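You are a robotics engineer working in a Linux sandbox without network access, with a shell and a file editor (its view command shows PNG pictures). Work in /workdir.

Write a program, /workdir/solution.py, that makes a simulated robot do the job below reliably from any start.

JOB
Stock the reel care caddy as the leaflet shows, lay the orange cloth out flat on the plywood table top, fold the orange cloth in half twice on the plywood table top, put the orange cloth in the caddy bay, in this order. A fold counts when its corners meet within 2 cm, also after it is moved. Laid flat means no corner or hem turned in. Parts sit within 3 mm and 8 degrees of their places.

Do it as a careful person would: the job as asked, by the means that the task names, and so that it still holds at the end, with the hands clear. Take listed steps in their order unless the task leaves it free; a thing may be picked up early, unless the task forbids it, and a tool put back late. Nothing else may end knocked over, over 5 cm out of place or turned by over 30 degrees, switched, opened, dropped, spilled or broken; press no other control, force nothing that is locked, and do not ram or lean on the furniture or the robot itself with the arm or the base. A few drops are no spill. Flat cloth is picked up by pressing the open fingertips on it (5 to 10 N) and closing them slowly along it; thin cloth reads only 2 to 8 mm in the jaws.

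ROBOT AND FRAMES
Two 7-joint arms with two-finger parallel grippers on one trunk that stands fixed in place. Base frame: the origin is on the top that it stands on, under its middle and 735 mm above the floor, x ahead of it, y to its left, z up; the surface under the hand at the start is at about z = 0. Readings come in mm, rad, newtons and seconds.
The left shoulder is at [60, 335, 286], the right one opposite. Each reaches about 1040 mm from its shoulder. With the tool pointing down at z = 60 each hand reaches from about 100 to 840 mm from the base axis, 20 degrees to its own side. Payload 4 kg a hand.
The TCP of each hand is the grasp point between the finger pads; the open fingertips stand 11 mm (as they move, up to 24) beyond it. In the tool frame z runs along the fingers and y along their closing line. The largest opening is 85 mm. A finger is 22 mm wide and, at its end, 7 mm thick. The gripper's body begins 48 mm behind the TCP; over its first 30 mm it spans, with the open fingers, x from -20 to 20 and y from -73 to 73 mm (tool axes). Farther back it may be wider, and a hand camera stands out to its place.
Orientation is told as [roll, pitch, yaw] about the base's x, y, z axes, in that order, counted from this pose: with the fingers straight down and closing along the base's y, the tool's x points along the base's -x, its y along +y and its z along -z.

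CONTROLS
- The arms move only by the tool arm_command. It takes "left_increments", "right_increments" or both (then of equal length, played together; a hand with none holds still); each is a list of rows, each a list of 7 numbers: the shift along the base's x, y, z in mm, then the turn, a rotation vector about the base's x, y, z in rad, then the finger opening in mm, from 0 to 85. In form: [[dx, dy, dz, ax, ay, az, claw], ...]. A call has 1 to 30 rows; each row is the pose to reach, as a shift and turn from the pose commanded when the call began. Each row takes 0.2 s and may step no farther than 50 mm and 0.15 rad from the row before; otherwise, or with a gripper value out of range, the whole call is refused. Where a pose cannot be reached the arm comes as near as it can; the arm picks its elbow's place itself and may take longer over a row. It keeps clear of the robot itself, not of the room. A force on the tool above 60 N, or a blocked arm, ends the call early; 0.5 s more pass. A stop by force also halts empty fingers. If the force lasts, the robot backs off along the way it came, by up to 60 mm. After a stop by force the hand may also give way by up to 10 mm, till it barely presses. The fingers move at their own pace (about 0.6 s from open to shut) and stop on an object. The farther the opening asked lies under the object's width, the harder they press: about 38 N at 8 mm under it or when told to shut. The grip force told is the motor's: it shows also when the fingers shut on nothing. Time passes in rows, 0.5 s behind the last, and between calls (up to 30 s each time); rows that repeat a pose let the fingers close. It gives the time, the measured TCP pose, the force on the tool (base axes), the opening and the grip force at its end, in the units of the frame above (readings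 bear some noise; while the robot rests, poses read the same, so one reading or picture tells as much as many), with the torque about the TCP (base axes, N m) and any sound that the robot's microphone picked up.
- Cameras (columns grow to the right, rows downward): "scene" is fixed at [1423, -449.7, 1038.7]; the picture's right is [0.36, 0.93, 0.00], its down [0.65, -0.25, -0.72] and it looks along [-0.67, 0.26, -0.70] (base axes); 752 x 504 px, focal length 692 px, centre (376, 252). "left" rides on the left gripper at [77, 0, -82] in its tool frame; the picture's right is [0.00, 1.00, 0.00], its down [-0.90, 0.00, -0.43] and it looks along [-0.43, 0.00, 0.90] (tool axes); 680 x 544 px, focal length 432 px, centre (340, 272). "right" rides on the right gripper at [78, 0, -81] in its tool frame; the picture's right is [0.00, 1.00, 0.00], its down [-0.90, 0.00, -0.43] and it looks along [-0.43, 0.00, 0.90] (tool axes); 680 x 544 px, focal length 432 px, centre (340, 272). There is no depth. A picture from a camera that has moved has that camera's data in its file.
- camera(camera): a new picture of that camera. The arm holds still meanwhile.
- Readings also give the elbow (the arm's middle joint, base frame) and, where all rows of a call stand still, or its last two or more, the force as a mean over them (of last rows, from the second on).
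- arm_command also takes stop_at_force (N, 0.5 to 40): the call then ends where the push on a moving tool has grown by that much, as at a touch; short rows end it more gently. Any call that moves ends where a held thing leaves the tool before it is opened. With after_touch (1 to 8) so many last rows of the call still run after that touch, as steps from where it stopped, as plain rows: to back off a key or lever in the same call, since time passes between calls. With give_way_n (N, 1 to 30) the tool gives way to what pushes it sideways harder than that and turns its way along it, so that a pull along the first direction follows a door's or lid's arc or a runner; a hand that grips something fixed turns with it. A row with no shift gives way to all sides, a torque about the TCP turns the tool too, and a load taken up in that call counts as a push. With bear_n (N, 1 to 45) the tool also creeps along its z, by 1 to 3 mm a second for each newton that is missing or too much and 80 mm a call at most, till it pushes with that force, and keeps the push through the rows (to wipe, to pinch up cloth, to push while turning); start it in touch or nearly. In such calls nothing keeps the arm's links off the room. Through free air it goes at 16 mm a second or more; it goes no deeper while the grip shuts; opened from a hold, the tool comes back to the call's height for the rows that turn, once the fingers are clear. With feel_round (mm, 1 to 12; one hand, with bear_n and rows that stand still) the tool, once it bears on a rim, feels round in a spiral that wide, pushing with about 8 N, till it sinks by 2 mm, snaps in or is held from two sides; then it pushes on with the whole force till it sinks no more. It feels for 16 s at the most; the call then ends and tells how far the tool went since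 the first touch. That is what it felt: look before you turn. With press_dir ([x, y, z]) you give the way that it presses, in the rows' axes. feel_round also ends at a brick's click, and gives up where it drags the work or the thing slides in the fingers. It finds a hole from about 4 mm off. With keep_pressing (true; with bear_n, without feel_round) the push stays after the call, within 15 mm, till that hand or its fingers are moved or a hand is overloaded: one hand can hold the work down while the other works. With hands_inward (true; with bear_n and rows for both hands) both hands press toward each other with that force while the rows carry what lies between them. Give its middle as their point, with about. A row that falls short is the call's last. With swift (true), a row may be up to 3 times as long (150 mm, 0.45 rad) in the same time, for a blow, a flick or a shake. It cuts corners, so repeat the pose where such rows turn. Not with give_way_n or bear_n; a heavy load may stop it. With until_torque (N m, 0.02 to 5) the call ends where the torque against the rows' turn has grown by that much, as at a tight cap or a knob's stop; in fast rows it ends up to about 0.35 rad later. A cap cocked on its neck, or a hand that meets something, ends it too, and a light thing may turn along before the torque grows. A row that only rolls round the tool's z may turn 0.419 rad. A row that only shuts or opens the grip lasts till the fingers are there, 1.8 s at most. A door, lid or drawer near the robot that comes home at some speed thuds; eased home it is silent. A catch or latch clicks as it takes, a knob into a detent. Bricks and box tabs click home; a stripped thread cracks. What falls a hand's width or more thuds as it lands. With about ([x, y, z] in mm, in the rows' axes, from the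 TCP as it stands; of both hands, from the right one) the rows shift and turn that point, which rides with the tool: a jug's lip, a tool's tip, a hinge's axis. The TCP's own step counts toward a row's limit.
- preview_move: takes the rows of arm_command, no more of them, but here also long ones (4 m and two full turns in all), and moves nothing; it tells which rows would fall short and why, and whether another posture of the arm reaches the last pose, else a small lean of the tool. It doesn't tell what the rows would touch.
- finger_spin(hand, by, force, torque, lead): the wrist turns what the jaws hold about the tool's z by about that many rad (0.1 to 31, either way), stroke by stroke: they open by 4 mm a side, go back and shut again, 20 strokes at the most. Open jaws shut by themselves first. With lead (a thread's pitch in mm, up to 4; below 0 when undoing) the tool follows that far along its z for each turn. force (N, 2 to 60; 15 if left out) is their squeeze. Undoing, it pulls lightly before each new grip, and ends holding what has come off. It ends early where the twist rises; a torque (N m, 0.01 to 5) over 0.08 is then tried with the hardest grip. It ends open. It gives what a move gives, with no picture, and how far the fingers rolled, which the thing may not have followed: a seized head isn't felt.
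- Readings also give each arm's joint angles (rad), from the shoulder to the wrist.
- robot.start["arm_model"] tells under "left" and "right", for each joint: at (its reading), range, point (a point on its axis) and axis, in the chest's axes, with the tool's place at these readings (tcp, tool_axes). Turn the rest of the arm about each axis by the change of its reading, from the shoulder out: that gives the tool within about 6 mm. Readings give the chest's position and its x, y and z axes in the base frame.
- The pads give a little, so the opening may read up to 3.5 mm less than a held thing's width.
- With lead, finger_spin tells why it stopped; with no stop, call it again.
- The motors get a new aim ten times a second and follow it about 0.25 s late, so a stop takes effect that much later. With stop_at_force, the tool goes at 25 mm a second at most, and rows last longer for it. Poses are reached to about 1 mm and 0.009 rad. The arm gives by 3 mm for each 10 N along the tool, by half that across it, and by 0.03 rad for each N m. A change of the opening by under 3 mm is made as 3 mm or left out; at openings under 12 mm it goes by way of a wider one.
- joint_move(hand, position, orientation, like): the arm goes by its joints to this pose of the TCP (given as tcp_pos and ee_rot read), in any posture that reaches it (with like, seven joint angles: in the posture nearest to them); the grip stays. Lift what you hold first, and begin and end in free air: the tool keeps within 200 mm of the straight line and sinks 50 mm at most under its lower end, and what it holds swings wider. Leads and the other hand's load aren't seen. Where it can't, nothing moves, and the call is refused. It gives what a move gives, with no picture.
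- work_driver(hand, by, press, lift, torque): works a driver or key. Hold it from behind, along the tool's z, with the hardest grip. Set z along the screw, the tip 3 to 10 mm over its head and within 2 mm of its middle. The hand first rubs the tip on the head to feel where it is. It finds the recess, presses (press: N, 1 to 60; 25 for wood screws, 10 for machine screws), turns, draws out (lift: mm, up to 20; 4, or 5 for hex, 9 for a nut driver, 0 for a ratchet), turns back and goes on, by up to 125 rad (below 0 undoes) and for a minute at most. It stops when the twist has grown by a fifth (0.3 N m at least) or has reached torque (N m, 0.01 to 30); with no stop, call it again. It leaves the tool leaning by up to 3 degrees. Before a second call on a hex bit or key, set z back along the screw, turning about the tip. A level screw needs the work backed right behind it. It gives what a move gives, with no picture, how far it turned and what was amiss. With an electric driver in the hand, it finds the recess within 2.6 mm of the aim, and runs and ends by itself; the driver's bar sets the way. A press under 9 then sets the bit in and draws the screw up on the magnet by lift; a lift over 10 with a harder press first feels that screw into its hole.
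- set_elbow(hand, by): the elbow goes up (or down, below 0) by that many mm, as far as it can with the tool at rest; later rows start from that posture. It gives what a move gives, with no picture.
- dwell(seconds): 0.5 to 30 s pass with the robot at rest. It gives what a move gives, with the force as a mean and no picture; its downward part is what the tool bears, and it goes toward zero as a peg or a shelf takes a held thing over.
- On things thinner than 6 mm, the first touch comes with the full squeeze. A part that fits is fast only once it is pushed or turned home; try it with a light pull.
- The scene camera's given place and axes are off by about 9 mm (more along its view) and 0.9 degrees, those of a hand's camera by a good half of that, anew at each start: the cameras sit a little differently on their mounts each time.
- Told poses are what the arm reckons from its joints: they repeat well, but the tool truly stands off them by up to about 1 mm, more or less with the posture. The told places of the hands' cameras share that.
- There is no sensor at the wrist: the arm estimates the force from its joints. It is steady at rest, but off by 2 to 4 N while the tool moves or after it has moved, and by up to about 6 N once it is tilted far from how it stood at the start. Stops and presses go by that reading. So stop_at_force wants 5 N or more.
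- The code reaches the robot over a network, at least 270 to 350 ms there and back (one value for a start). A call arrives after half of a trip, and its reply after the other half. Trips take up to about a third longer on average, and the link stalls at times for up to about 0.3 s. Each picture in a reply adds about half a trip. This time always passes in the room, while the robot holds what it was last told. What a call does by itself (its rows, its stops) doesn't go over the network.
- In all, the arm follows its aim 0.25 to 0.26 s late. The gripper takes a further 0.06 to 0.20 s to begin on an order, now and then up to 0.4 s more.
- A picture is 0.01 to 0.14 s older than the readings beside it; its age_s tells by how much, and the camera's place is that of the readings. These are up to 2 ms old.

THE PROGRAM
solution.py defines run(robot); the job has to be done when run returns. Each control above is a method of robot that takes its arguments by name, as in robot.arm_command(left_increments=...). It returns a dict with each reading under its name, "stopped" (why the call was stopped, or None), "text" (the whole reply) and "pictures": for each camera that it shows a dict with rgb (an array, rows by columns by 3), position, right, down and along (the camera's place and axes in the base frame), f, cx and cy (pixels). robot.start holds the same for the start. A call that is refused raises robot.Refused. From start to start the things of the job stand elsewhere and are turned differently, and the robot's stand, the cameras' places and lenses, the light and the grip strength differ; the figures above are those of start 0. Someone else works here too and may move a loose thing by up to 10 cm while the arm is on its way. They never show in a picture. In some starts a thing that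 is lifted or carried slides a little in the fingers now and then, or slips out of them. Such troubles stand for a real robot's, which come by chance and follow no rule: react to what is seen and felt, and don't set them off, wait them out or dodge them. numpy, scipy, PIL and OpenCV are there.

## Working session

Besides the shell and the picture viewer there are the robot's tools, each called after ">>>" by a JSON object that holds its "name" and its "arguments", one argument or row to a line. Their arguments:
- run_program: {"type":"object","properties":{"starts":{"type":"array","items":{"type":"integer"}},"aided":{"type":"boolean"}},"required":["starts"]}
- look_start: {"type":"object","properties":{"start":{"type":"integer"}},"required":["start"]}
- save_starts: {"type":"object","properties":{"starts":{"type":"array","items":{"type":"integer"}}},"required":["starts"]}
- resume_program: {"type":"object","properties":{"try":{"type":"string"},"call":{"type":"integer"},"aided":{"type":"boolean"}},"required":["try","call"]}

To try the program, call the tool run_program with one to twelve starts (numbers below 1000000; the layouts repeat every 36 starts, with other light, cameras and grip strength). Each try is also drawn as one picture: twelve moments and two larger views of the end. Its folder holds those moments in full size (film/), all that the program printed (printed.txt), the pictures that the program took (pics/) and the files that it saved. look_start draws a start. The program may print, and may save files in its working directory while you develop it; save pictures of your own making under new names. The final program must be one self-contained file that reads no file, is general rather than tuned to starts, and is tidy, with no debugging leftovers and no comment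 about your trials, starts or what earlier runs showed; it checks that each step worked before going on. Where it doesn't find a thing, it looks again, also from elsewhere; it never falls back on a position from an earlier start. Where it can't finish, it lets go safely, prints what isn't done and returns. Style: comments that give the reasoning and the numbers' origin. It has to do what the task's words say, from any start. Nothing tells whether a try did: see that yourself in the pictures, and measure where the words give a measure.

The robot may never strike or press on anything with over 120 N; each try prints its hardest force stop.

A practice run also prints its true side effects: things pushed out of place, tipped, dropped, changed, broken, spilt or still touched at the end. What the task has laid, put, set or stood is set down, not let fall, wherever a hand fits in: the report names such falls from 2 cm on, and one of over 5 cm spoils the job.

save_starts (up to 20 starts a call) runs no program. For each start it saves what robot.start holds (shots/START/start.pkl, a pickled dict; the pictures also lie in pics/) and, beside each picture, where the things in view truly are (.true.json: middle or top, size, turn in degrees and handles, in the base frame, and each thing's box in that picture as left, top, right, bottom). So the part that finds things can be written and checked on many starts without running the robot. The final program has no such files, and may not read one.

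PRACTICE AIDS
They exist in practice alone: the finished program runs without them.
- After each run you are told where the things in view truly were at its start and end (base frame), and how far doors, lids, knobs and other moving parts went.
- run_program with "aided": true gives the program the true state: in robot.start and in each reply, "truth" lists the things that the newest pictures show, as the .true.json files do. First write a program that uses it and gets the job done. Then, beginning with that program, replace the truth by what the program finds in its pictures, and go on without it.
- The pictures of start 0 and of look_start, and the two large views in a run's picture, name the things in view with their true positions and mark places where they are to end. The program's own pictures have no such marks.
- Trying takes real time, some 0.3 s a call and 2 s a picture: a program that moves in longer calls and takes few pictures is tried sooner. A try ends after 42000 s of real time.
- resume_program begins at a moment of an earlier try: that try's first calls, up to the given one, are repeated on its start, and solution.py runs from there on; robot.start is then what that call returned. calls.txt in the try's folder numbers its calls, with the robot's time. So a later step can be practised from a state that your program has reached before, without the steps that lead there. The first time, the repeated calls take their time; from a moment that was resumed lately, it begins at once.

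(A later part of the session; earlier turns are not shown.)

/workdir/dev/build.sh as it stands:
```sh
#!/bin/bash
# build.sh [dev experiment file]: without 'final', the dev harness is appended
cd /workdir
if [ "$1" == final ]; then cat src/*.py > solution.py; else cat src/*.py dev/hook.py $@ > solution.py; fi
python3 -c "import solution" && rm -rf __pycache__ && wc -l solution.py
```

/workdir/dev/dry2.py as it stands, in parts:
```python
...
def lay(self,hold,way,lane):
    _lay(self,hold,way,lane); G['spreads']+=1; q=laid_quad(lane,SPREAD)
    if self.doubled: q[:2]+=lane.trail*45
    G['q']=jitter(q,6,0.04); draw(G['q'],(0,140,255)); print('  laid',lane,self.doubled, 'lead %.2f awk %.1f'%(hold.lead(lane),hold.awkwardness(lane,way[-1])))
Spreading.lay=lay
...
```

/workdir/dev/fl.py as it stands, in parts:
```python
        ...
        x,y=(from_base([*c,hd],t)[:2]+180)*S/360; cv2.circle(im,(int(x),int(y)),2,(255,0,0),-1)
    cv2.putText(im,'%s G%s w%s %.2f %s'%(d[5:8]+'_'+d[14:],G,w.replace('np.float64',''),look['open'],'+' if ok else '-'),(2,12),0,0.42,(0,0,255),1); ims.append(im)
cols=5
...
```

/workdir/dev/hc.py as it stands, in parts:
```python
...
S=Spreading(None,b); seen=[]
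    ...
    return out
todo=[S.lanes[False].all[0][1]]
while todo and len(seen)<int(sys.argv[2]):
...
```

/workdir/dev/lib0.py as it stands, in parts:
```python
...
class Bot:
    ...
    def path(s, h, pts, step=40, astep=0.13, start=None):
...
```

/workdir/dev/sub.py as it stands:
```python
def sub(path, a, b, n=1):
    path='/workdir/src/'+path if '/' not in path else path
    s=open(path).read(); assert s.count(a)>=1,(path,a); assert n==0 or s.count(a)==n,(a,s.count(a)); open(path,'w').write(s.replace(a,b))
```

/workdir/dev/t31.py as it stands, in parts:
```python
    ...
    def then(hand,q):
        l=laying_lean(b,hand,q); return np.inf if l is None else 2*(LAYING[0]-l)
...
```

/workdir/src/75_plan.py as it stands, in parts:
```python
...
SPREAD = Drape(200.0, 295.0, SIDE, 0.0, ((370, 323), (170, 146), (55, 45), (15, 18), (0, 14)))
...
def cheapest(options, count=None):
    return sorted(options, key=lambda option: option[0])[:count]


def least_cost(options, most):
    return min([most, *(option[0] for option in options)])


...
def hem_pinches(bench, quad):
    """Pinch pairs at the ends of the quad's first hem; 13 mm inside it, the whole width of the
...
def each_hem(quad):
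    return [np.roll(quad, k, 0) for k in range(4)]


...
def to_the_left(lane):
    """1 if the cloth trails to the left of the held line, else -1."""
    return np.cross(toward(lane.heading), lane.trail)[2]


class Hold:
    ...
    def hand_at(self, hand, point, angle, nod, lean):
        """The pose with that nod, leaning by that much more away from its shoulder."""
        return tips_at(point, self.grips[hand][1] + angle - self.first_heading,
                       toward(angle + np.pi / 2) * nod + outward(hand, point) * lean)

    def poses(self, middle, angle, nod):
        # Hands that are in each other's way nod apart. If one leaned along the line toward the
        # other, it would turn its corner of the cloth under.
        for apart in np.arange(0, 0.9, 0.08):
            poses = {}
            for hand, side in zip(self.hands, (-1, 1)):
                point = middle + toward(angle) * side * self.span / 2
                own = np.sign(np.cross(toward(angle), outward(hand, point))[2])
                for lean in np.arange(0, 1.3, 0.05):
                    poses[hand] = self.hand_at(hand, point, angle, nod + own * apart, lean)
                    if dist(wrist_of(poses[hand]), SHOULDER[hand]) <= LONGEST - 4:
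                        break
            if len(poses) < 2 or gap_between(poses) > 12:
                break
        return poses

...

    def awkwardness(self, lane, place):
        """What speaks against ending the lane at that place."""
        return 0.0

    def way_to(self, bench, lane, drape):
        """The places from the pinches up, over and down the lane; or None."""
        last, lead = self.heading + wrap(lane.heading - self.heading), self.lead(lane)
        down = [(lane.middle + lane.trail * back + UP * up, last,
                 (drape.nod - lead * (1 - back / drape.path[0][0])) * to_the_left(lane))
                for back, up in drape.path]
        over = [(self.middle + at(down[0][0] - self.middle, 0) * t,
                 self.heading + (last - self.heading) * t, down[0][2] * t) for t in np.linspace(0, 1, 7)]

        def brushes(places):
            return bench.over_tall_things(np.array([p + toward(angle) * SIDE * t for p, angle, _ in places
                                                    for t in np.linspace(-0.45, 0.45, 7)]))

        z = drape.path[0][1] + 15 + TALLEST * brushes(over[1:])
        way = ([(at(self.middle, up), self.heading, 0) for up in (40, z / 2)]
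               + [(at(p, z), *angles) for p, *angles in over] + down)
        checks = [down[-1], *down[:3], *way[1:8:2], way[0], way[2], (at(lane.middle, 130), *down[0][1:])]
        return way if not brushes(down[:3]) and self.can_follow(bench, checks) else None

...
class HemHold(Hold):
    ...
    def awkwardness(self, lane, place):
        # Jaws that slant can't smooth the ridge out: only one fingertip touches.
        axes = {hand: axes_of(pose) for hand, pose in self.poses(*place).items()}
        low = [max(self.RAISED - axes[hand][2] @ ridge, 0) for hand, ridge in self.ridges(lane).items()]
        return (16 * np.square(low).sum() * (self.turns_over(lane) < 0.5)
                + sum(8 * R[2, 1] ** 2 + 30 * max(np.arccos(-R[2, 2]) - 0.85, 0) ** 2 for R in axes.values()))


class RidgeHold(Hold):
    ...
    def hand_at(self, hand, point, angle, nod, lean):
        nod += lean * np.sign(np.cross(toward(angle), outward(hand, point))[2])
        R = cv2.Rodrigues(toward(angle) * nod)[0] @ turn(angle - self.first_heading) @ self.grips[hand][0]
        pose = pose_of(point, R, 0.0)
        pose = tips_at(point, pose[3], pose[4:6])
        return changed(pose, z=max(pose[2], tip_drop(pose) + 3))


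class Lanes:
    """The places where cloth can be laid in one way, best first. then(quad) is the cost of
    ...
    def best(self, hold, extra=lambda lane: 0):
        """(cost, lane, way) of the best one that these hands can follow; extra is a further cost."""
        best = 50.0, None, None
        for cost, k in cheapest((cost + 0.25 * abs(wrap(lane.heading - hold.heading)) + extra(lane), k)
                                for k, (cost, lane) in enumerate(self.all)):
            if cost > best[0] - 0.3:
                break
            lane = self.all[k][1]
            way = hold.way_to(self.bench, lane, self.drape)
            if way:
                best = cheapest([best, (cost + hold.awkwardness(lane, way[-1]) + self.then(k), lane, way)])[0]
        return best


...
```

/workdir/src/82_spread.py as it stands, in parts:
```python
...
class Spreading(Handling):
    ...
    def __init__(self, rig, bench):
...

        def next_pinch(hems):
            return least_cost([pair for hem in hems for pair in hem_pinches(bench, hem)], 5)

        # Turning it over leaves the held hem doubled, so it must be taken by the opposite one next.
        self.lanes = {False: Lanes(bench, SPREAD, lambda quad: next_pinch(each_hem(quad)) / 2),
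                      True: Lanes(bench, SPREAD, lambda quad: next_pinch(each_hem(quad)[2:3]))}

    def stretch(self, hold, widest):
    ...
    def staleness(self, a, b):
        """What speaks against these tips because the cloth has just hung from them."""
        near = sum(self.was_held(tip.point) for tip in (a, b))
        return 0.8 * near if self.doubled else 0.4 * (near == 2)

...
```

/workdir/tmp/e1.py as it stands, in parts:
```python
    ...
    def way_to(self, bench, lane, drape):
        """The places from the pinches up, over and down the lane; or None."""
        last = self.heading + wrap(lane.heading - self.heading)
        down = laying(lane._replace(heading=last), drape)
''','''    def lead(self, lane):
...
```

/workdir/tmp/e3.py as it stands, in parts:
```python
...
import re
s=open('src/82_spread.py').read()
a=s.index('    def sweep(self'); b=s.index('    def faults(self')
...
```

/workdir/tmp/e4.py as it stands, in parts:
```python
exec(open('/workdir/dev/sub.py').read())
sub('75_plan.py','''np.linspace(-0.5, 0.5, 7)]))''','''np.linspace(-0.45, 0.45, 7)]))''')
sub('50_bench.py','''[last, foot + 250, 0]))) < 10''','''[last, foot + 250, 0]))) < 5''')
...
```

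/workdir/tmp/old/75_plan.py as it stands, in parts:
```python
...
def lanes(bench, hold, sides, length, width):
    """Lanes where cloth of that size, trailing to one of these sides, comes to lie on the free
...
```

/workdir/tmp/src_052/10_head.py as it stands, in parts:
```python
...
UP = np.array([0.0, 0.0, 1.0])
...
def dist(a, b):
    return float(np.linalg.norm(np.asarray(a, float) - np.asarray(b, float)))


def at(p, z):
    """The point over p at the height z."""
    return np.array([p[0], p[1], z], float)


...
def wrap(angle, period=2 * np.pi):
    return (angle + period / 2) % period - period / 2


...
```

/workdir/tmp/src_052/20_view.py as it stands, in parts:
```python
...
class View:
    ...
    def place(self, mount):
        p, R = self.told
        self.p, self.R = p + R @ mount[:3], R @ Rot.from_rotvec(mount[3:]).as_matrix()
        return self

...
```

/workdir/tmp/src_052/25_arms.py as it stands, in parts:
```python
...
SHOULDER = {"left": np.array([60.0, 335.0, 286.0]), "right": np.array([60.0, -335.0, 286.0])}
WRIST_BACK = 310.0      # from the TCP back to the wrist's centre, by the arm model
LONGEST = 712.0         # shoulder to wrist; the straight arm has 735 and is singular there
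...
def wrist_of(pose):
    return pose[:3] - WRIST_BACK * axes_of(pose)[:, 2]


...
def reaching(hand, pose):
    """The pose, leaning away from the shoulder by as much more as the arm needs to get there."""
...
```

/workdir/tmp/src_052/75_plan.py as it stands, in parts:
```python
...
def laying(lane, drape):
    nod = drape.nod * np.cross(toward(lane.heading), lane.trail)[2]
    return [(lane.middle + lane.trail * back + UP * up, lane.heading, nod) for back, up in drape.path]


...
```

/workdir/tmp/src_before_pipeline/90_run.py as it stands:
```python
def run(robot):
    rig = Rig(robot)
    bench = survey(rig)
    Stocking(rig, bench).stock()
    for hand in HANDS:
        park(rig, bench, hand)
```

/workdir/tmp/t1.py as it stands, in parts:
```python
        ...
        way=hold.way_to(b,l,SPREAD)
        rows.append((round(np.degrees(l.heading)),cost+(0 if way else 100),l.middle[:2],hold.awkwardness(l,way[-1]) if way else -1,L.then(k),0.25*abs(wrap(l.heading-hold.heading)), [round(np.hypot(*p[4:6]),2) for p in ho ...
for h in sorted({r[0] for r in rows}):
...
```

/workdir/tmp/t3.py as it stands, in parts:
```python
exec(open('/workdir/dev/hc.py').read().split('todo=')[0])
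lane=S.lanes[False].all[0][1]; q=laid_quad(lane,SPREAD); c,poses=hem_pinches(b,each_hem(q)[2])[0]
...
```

```bash
cd /workdir && cat > tmp/e5.py <<'EOF'
exec(open('/workdir/dev/sub.py').read())
sub('82_spread.py','''        def next_pinch(hems):
            return least_cost([pair for hem in hems for pair in hem_pinches(bench, hem)], 5)

        # Turning it over leaves the held hem doubled, so it must be taken by the opposite one next.
        self.lanes = {False: Lanes(bench, SPREAD, lambda quad: next_pinch(each_hem(quad)) / 2),
                      True: Lanes(bench, SPREAD, lambda quad: next_pinch(each_hem(quad)[2:3]))}
''','''        def next_pinch(quad, share):
            costs = [least_cost(hem_pinches(bench, hem), 8) for hem in each_hem(quad)]
            return share * costs[2] + (1 - share) * min(costs)

        # It is best taken by the opposite hem next; above all if it was turned over, which leaves
        # the held hem doubled.
        self.lanes = {flip: Lanes(bench, SPREAD, functools.partial(next_pinch, share=share))
                      for flip, share in ((False, 0.4), (True, 1.0))}
''')
sub('/workdir/dev/hc.py','''todo=[S.lanes[False].all[0][1]]''','''L=S.lanes[False]; todo=[L.all[min(range(60),key=lambda k:L.all[k][0]+L.then(k))][1]]''')
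EOF
python3 tmp/e5.py; for s in 0 3 6 7 5 15 1 31 33; do echo == $s; python3 dev/hc.py $s 3 | sed 's/np.float64//g' | cut -c1-130; done
```

```text
== 0
[650. -50.] -90 [1. 0.] static 4.4
   hem 0 pinch 0.0 leans [(0.0), (0.0)] lane 5.5 [650. -50.] -90 [1. 0.] lead 0.25 awk 0.0 total 0.28
   hem 2 pinch 2.7 leans [(0.73), (0.61)] lane 8.1 [930. -70.] -90 [-1. -0.] lead 0.80 awk 0.6 total 0.68
[930. -70.] -90 [-1. -0.] static 7.5
   hem 2 pinch 0.0 leans [(0.0), (0.0)] lane 5.5 [650. -50.] -90 [1. 0.] lead 0.25 awk 0.0 total 0.28
== 3
[630. -90.] -90 [1. 0.] static 5.2
   hem 0 pinch 0.0 leans [(0.0), (0.0)] lane 6.2 [630. -50.] -90 [1. 0.] lead 0.25 awk 0.0 total 0.31
   hem 2 pinch 2.3 leans [(0.73), (0.49)] lane 8.0 [930. -70.] -90 [-1. -0.] lead 0.80 awk 0.5 total 0.63
[630. -50.] -90 [1. 0.] static 5.1
   hem 0 pinch 0.0 leans [(0.0), (0.0)] lane 6.2 [630. -50.] -90 [1. 0.] lead 0.25 awk 0.0 total 0.31
   hem 2 pinch 2.7 leans [(0.73), (0.61)] lane 8.1 [930. -70.] -90 [-1. -0.] lead 0.80 awk 0.6 total 0.68
[930. -70.] -90 [-1. -0.] static 7.5
   hem 2 pinch 0.0 leans [(0.0), (0.0)] lane 6.2 [630. -50.] -90 [1. 0.] lead 0.25 awk 0.0 total 0.31
== 6
[650. -50.] -90 [1. 0.] static 4.7
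   hem 0 pinch 0.0 leans [(0.0), (0.0)] lane 5.8 [650. -50.] -90 [1. 0.] lead 0.25 awk 0.0 total 0.29
   hem 2 pinch 2.7 leans [(0.73), (0.61)] lane 8.1 [930. -70.] -90 [-1. -0.] lead 0.80 awk 0.6 total 0.68
[930. -70.] -90 [-1. -0.] static 7.5
   hem 2 pinch 0.0 leans [(0.0), (0.0)] lane 5.8 [650. -50.] -90 [1. 0.] lead 0.25 awk 0.0 total 0.29
== 7
[650. -50.] -90 [1. 0.] static 4.4
   hem 0 pinch 0.0 leans [(0.0), (0.0)] lane 5.5 [650. -50.] -90 [1. 0.] lead 0.25 awk 0.0 total 0.28
   hem 2 pinch 2.7 leans [(0.73), (0.61)] lane 7.9 [930. -90.] -90 [-1. -0.] lead 0.80 awk 0.4 total 0.67
[930. -90.] -90 [-1. -0.] static 7.6
   hem 2 pinch 0.0 leans [(0.0), (0.0)] lane 5.5 [650. -50.] -90 [1. 0.] lead 0.25 awk 0.0 total 0.28
== 5
[610. -70.] -90 [1. 0.] static 2.9
   hem 0 pinch 0.0 leans [(0.0), (0.0)] lane 3.6 [610. -70.] -90 [1. 0.] lead 0.25 awk 0.0 total 0.18
   hem 2 pinch 1.8 leans [(0.61), (0.49)] lane 5.0 [910. -70.] -90 [-1. -0.] lead 0.80 awk 0.1 total 0.44
[910. -70.] -90 [-1. -0.] static 5.0
   hem 0 pinch 2.7 leans [(0.73), (0.61)] lane 5.6 [910. -70.] -90 [-1. -0.] lead 0.80 awk 0.6 total 0.55
   hem 2 pinch 0.0 leans [(0.0), (0.0)] lane 3.6 [610. -70.] -90 [1. 0.] lead 0.25 awk 0.0 total 0.18
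== 15
[ 610. -310.] -45 [-0.7 -0.7] static 1.6
   hem 3 pinch 0.0 leans [(0.0), (0.0)] lane 5.5 [ 470. -530.] -30 [0.5 0.9] lead 0.25 awk 0.7 total 0.28
[ 470. -530.] -30 [0.5 0.9] static 4.3
   hem 1 pinch 0.0 leans [(0.0), (0.0)] lane 5.4 [ 470. -530.] -30 [0.5 0.9] lead 0.25 awk 0.7 total 0.27
   hem 2 pinch 0.1 leans [(0.12), (0.0)] lane 5.1 [ 610. -310.] -45 [-0.7 -0.7] lead 0.25 awk 0.2 total 0.27
== 1
[ 610. -310.] -45 [-0.7 -0.7] static 1.6
   hem 3 pinch 0.0 leans [(0.0), (0.0)] lane 5.0 [ 470. -530.] -30 [0.5 0.9] lead 0.25 awk 0.7 total 0.25
[ 470. -530.] -30 [0.5 0.9] static 3.8
   hem 1 pinch 0.0 leans [(0.0), (0.0)] lane 5.0 [ 470. -530.] -30 [0.5 0.9] lead 0.25 awk 0.7 total 0.25
   hem 2 pinch 0.1 leans [(0.12), (0.0)] lane 5.1 [ 610. -310.] -45 [-0.7 -0.7] lead 0.25 awk 0.2 total 0.27
== 31
[ 590. -390.] -45 [-0.7 -0.7] static 3.0
   hem 3 pinch 0.2 leans [(0.24), (0.0)] lane 8.9 [ 430. -630.] -30 [0.5 0.9] lead 0.25 awk 1.6 total 0.46
[ 430. -630.] -30 [0.5 0.9] static 6.2
   hem 1 pinch 0.2 leans [(0.24), (0.0)] lane 8.9 [ 430. -630.] -30 [0.5 0.9] lead 0.25 awk 1.6 total 0.46
   hem 2 pinch 1.2 leans [(0.61), (0.0)] lane 8.6 [ 610. -450.] -60 [-0.9 -0.5] lead 0.25 awk 1.5 total 0.55
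[ 610. -450.] -60 [-0.9 -0.5] static 3.5
   hem 3 pinch 0.4 leans [(0.37), (0.0)] lane 9.0 [ 430. -630.] -30 [0.5 0.9] lead 0.25 awk 1.6 total 0.49
== 33
[ 590. -390.] -45 [-0.7 -0.7] static 3.0
   hem 3 pinch 0.2 leans [(0.24), (0.0)] lane 8.9 [ 430. -630.] -30 [0.5 0.9] lead 0.25 awk 1.6 total 0.46
[ 430. -630.] -30 [0.5 0.9] static 6.2
   hem 1 pinch 0.2 leans [(0.24), (0.0)] lane 8.9 [ 430. -630.] -30 [0.5 0.9] lead 0.25 awk 1.6 total 0.46
   hem 2 pinch 1.2 leans [(0.61), (0.0)] lane 8.8 [ 610. -430.] -60 [-0.9 -0.5] lead 0.25 awk 1.2 total 0.56
[ 610. -430.] -60 [-0.9 -0.5] static 4.1
   hem 3 pinch 0.4 leans [(0.37), (0.0)] lane 9.0 [ 430. -630.] -30 [0.5 0.9] lead 0.25 awk 1.6 total 0.49
```

```bash
cd /workdir && (for s in 0 2 4 6 24 31; do SEED=$s N=3 python3 dev/dry2.py $s > tmp/m$s.txt 2>&1; done) & (cd /workdir; for s in 1 3 5 7 15 33; do SEED=$s N=3 python3 dev/dry2.py $s > tmp/m$s.txt 2>&1; done); wait; cd /workdir; for s in 0 1 2 3 4 5 6 7 15 24 31 33; do echo "== $s: $(grep -c laid tmp/m$s.txt) spreads; $(grep -E 'steps left|TROUBLE|Error|!!' tmp/m$s.txt | tr '\n' ' ' | cut -c1-200) cpu $(grep spread_plans tmp/m$s.txt | awk '{printf "%s ",$3}')"; grep laid tmp/m$s.txt | sed 's/array//g; s/np.float64//g; s/Lane(middle=//; s/heading=//; s/trail=//' | awk '{$1=$1};1' | sed -E 's/(\.[0-9]{2})[0-9]+/\1/g'; done
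```

```text
== 0: 3 spreads; steps left [] clock 351 calls 119  cpu 11.8 6.7 6.4 
laid ([650., -50., 0.]), (-1.57), ([ 1., 0., -0.])) False lead 0.25 awk 0.0
laid ([650., -50., 0.]), (-1.57), ([ 1., 0., -0.])) False lead 0.25 awk 0.0
laid ([650., -50., 0.]), (-1.57), ([ 1., 0., -0.])) False lead 0.25 awk 0.0
== 1: 3 spreads; steps left [] clock 374 calls 127  cpu 10.3 1.4 3.6 
laid ([ 490., -510., 0.]), (-0.52), ([ 0.5 , 0.87, -0. ])) False lead 0.62 awk 0.0
laid ([ 490., -510., 0.]), (-0.52), ([ 0.5 , 0.87, -0. ])) False lead 0.25 awk 0.4
laid ([ 610., -310., 0.]), (-0.78), ([-0.71, -0.71, 0. ])) False lead 0.25 awk 0.0
== 2: 3 spreads; steps left [] clock 350 calls 120  cpu 12.6 6.0 7.4 
laid ([650., -30., 0.]), (-1.57), ([ 1., 0., -0.])) False lead 0.25 awk 0.0
laid ([650., -30., 0.]), (-1.57), ([ 1., 0., -0.])) False lead 0.25 awk 0.0
laid ([930., -90., 0.]), (-1.57), ([-1., -0., 0.])) False lead 0.80 awk 1.1
== 3: 3 spreads; steps left [] clock 380 calls 129  cpu 17.3 7.5 6.6 
laid ([630., -90., 0.]), (-1.57), ([ 1., 0., -0.])) False lead 0.13 awk 0.1
laid ([630., -50., 0.]), (-1.57), ([ 1., 0., -0.])) False lead 0.25 awk 0.0
laid ([930., -70., 0.]), (-1.57), ([-1., -0., 0.])) False lead 0.80 awk 0.5
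== 4: 3 spreads; steps left [] clock 369 calls 128  cpu 3.4 6.7 5.8 
laid ([650., -50., 0.]), (-1.57), ([ 1., 0., -0.])) False lead 0.25 awk 0.0
laid ([650., -50., 0.]), (-1.57), ([ 1., 0., -0.])) False lead 0.25 awk 0.0
laid ([650., -50., 0.]), (-1.57), ([ 1., 0., -0.])) False lead 0.25 awk 0.0
== 5: 3 spreads; steps left [] clock 356 calls 122  cpu 6.2 8.6 4.7 
laid ([610., -70., 0.]), (-1.57), ([ 1., 0., -0.])) False lead 0.25 awk 0.0
laid ([910., -70., 0.]), (-1.57), ([-1., -0., 0.])) False lead 0.80 awk 0.1
laid ([610., -70., 0.]), (-1.57), ([ 1., 0., -0.])) False lead 0.25 awk 0.0
== 6: 3 spreads; steps left [] clock 360 calls 124  cpu 8.2 7.2 4.7 
laid ([650., -50., 0.]), (-1.57), ([ 1., 0., -0.])) False lead 0.25 awk 0.2
laid ([650., -50., 0.]), (-1.57), ([ 1., 0., -0.])) False lead 0.25 awk 0.0
laid ([650., -50., 0.]), (-1.57), ([ 1., 0., -0.])) False lead 0.25 awk 0.0
== 7: 3 spreads; steps left [] clock 363 calls 125  cpu 11.7 7.7 7.4 
laid ([650., -50., 0.]), (-1.57), ([ 1., 0., -0.])) False lead 0.25 awk 0.0
laid ([650., -50., 0.]), (-1.57), ([ 1., 0., -0.])) False lead 0.25 awk 0.0
laid ([650., -50., 0.]), (-1.57), ([ 1., 0., -0.])) False lead 0.25 awk 0.0
== 15: 3 spreads; steps left [] clock 385 calls 132  cpu 20.7 2.7 3.5 
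laid ([ 610., -310., 0.]), (-0.78), ([-0.71, -0.71, 0. ])) False lead 0.80 awk 0.3
laid ([ 470., -530., 0.]), (-0.52), ([ 0.5 , 0.87, -0. ])) False lead 0.25 awk 0.5
laid ([ 610., -310., 0.]), (-0.78), ([-0.71, -0.71, 0. ])) False lead 0.25 awk 0.0
== 24: 3 spreads; steps left [] clock 364 calls 125  cpu 17.4 8.5 6.4 
laid ([590., -30., 0.]), (-1.57), ([ 1., 0., -0.])) False lead 0.62 awk 0.4
laid ([910., -50., 0.]), (-1.57), ([-1., -0., 0.])) False lead 0.74 awk 0.0
laid ([610., -50., 0.]), (-1.57), ([ 1., 0., -0.])) False lead 0.25 awk 0.0
== 31: 3 spreads; steps left [] clock 414 calls 141  cpu 8.8 7.1 5.1 
laid ([ 430., -530., 0.]), (-1.04), ([ 0.87, 0.5 , -0. ])) False lead 0.25 awk 0.7
laid ([ 590., -390., 0.]), (-0.78), ([-0.71, -0.71, 0. ])) False lead 0.80 awk 0.4
laid ([ 370., -590., 0.]), (-1.04), ([ 0.87, 0.5 , -0. ])) False lead 0.25 awk 0.2
== 33: 3 spreads; steps left [] clock 382 calls 129  cpu 14.9 4.8 6.5 
laid ([ 430., -530., 0.]), (-1.04), ([ 0.87, 0.5 , -0. ])) False lead 0.62 awk 0.8
laid ([ 430., -530., 0.]), (-1.04), ([ 0.87, 0.5 , -0. ])) False lead 0.74 awk 0.9
laid ([ 590., -390., 0.]), (-0.78), ([-0.71, -0.71, 0. ])) False lead 0.62 awk 1.2
```

```bash
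cd /workdir && cat > tmp/e6.py <<'EOF'
exec(open('/workdir/dev/sub.py').read())
sub('75_plan.py','''    def way_to(self, bench, lane, drape):
        """The places from the pinches up, over and down the lane; or None."""
        last, lead = self.heading + wrap(lane.heading - self.heading), self.lead(lane)
        down = [(lane.middle + lane.trail * back + UP * up, last,
                 (drape.nod - lead * (1 - back / drape.path[0][0])) * to_the_left(lane))
                for back, up in drape.path]
        over = [(self.middle + at(down[0][0] - self.middle, 0) * t,
                 self.heading + (last - self.heading) * t, down[0][2] * t) for t in np.linspace(0, 1, 7)]
''','''    def laying(self, lane, drape):
        """The places down the lane."""
        last, lead = self.heading + wrap(lane.heading - self.heading), self.lead(lane)
        return [(lane.middle + lane.trail * back + UP * up, last,
                 (drape.nod - lead * (1 - back / drape.path[0][0])) * to_the_left(lane))
                for back, up in drape.path]

    def way_to(self, bench, lane, drape):
        """The places from the pinches up, over and down the lane; or None."""
        down = self.laying(lane, drape)
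        top, last, nod = down[0]
        over = [(self.middle + (top - self.middle) * t, self.heading + (last - self.heading) * t, nod * t)
                for t in np.linspace(0, 1, 7)]
''')
sub('75_plan.py','''    def awkwardness(self, lane, place):
        """What speaks against ending the lane at that place."""''','''    def awkwardness(self, lane, drape):
        """What speaks against the hands' poses at the lane's end."""''')
sub('75_plan.py','''    def awkwardness(self, lane, place):''','''    def awkwardness(self, lane, drape):''')
sub('75_plan.py','''self.poses(*place).items()}
        low''','''self.poses(*self.laying(lane, drape)[-1]).items()}
        low''')
sub('75_plan.py','''            way = hold.way_to(self.bench, lane, self.drape)
            if way:
                best = cheapest([best, (cost + hold.awkwardness(lane, way[-1]) + self.then(k), lane, way)])[0]
''','''            cost += hold.awkwardness(lane, self.drape)
            way = cost < best[0] - 0.3 and hold.way_to(self.bench, lane, self.drape)
            if way and cost + self.then(k) < best[0]:
                best = cost + self.then(k), lane, way
''')
sub('82_spread.py','''0.8 * near if self.doubled else 0.4 * (near == 2)''','''0.8 * near if self.doubled else 0.6 * (near == 2)''')
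for f in ('dry2','hc'):
    p='/workdir/dev/%s.py'%f; s=open(p).read().replace('awkwardness(lane,way[-1])','awkwardness(lane,SPREAD)').replace('awkwardness(l,way[-1])','awkwardness(l,SPREAD)'); open(p,'w').write(s)
EOF
python3 tmp/e6.py; SEED=0 N=4 python3 -m cProfile -s cumtime dev/dry2.py 0 > tmp/p.txt 2>&1; grep -E "laid|spread_plans" tmp/p.txt | cut -c1-150; grep -A32 "Ordered by" tmp/p.txt | cut -c1-130
```

```text
  spread_plans cpu 12.9 sim 0 
  laid Lane(middle=array([650., -50.,   0.]), heading=np.float64(-1.5707963267948966), trail=array([ 1.,  0., -0.])) False lead 0.25 awk 0.0
  spread_plans cpu 7.2 sim 0 
  laid Lane(middle=array([930., -70.,   0.]), heading=np.float64(-1.5707963267948966), trail=array([-1., -0.,  0.])) False lead 0.80 awk 0.6
  spread_plans cpu 5.5 sim 0 
  laid Lane(middle=array([650., -50.,   0.]), heading=np.float64(-1.5707963267948966), trail=array([ 1.,  0., -0.])) False lead 0.25 awk 0.0
  spread_plans cpu 6.1 sim 0 
  laid Lane(middle=array([650., -50.,   0.]), heading=np.float64(-1.5707963267948966), trail=array([ 1.,  0., -0.])) False lead 0.25 awk 0.0
        4    0.001    0.000   31.723    7.931 82_spread.py:54(spread_plans)
      165    0.001    0.000    0.005    0.000 75_plan.py:135(laid_quad)
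   Ordered by: cumulative time

   ncalls  tottime  percall  cumtime  percall filename:lineno(function)
    544/1    0.007    0.000   41.833   41.833 {built-in method builtins.exec}
        1    0.000    0.000   41.833   41.833 dry2.py:1(<module>)
        1    0.001    0.001   41.222   41.222 <string>:7(put_cloth_away)
    16/13    0.001    0.000   39.556    3.043 dry2.py:15(g)
        1    0.001    0.001   34.707   34.707 82_spread.py:158(flatten)
        4    0.000    0.000   32.403    8.101 82_spread.py:75(spread)
        4    0.001    0.000   31.723    7.931 82_spread.py:54(spread_plans)
       29    0.020    0.001   31.022    1.070 75_plan.py:296(best)
       28    0.000    0.000   29.877    1.067 82_spread.py:51(lane_for)
     6336    0.622    0.000   23.257    0.004 75_plan.py:168(poses)
31940/23529    0.023    0.000   18.524    0.001 {built-in method builtins.all}
     2605    0.045    0.000   14.706    0.006 75_plan.py:247(awkwardness)
     1216    0.047    0.000   13.563    0.011 75_plan.py:199(way_to)
     1198    0.004    0.000   12.610    0.011 75_plan.py:216(can_follow)
     4842    0.010    0.000   12.603    0.003 75_plan.py:217(<genexpr>)
   320606    0.934    0.000   12.275    0.000 75_plan.py:163(hand_at)
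     4842    0.008    0.000    9.614    0.002 75_plan.py:218(<genexpr>)
   906105    3.054    0.000    9.481    0.000 25_arms.py:29(axes_of)
   343174    0.448    0.000    8.245    0.000 75_plan.py:25(tips_at)
    27807    0.042    0.000    7.595    0.000 75_plan.py:47(workable)
    58466    0.042    0.000    7.072    0.000 75_plan.py:48(<genexpr>)
   343252    1.627    0.000    6.639    0.000 75_plan.py:19(fingertip)
    21305    0.511    0.000    6.124    0.000 50_bench.py:204(clearance)
  1281583    3.152    0.000    5.864    0.000 _linalg.py:2623(norm)
   916916    0.700    0.000    5.663    0.000 25_arms.py:25(leaning)
   418124    0.753    0.000    5.100    0.000 25_arms.py:41(wrist_of)
   719800    1.743    0.000    4.998    0.000 10_head.py:27(unit)
   969351    4.849    0.000    4.849    0.000 {Rodrigues}
      153    0.008    0.000    3.975    0.026 75_plan.py:77(pinch_pairs)
      918    0.002    0.000    3.903    0.004 75_plan.py:81(<genexpr>)
```

```bash
cd /workdir && cat > tmp/e7.py <<'EOF'
exec(open('/workdir/dev/sub.py').read())
sub('75_plan.py','''                for lean in np.arange(0, 1.3, 0.05):
                    poses[hand] = self.hand_at(hand, point, angle, nod + own * apart, lean)
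                    if dist(wrist_of(poses[hand]), SHOULDER[hand]) <= LONGEST - 4:
                        break
''','''                poses[hand] = self.reaching(hand, point, angle, nod + own * apart)
''')
sub('75_plan.py','''    def poses(self, middle, angle, nod):''','''    def reaching(self, hand, *place):
        """That pose with the least lean that keeps the wrist in reach."""
        lean = 0.0
        while True:
            pose = self.hand_at(hand, *place, lean)
            beyond = dist(wrist_of(pose), SHOULDER[hand]) - LONGEST + 4
            if beyond <= 0 or lean > 1.3:
                return pose
            lean += beyond / WRIST_BACK + 0.03   # it takes at least the first part

    def poses(self, middle, angle, nod):''')
EOF
python3 tmp/e7.py; SEED=0 N=4 python3 dev/dry2.py 0 15 2>&1 | grep -E "laid|spread_plans|steps" | sed 's/array//g; s/np.float64//g' | cut -c1-150
```

```text
  spread_plans cpu 5.5 sim 0 
  laid Lane(middle=([650., -50.,   0.]), heading=(-1.5707963267948966), trail=([ 1.,  0., -0.])) False lead 0.25 awk 0.0
  spread_plans cpu 3.0 sim 0 
  laid Lane(middle=([930., -70.,   0.]), heading=(-1.5707963267948966), trail=([-1., -0.,  0.])) False lead 0.80 awk 0.6
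  spread_plans cpu 2.2 sim 0 
  laid Lane(middle=([650., -50.,   0.]), heading=(-1.5707963267948966), trail=([ 1.,  0., -0.])) False lead 0.25 awk 0.0
  spread_plans cpu 2.2 sim 0 
  laid Lane(middle=([650., -50.,   0.]), heading=(-1.5707963267948966), trail=([ 1.,  0., -0.])) False lead 0.25 awk 0.0
steps left [] clock 417 calls 140
  spread_plans cpu 8.6 sim 0 
  laid Lane(middle=([ 470., -530.,    0.]), heading=(-0.5235987755982988), trail=([ 0.5 ,  0.87, -0.  ])) False lead 0.62 awk 0.1
  spread_plans cpu 2.5 sim 0 
  laid Lane(middle=([ 610., -310.,    0.]), heading=(-0.7853981633974483), trail=([-0.71, -0.71,  0.  ])) False lead 0.25 awk 0.0
  spread_plans cpu 2.2 sim 0 
  laid Lane(middle=([ 470., -530.,    0.]), heading=(-0.5235987755982988), trail=([ 0.5 ,  0.87, -0.  ])) False lead 0.25 awk 0.5
  spread_plans cpu 2.6 sim 0 
  laid Lane(middle=([ 610., -310.,    0.]), heading=(-0.7853981633974483), trail=([-0.71, -0.71,  0.  ])) False lead 0.25 awk 0.0
steps left [] clock 464 calls 161
```

```bash
cd /workdir && rm -rf tmp/src_053 && cp -r src tmp/src_053 && sed -i 's/^LIMIT = .*/LIMIT = 1100/' dev/x8.py && dev/build.sh dev/x8.py && python3 -m pyflakes solution.py | head
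```

```text
2720 solution.py
python3.13: No module named pyflakes
```

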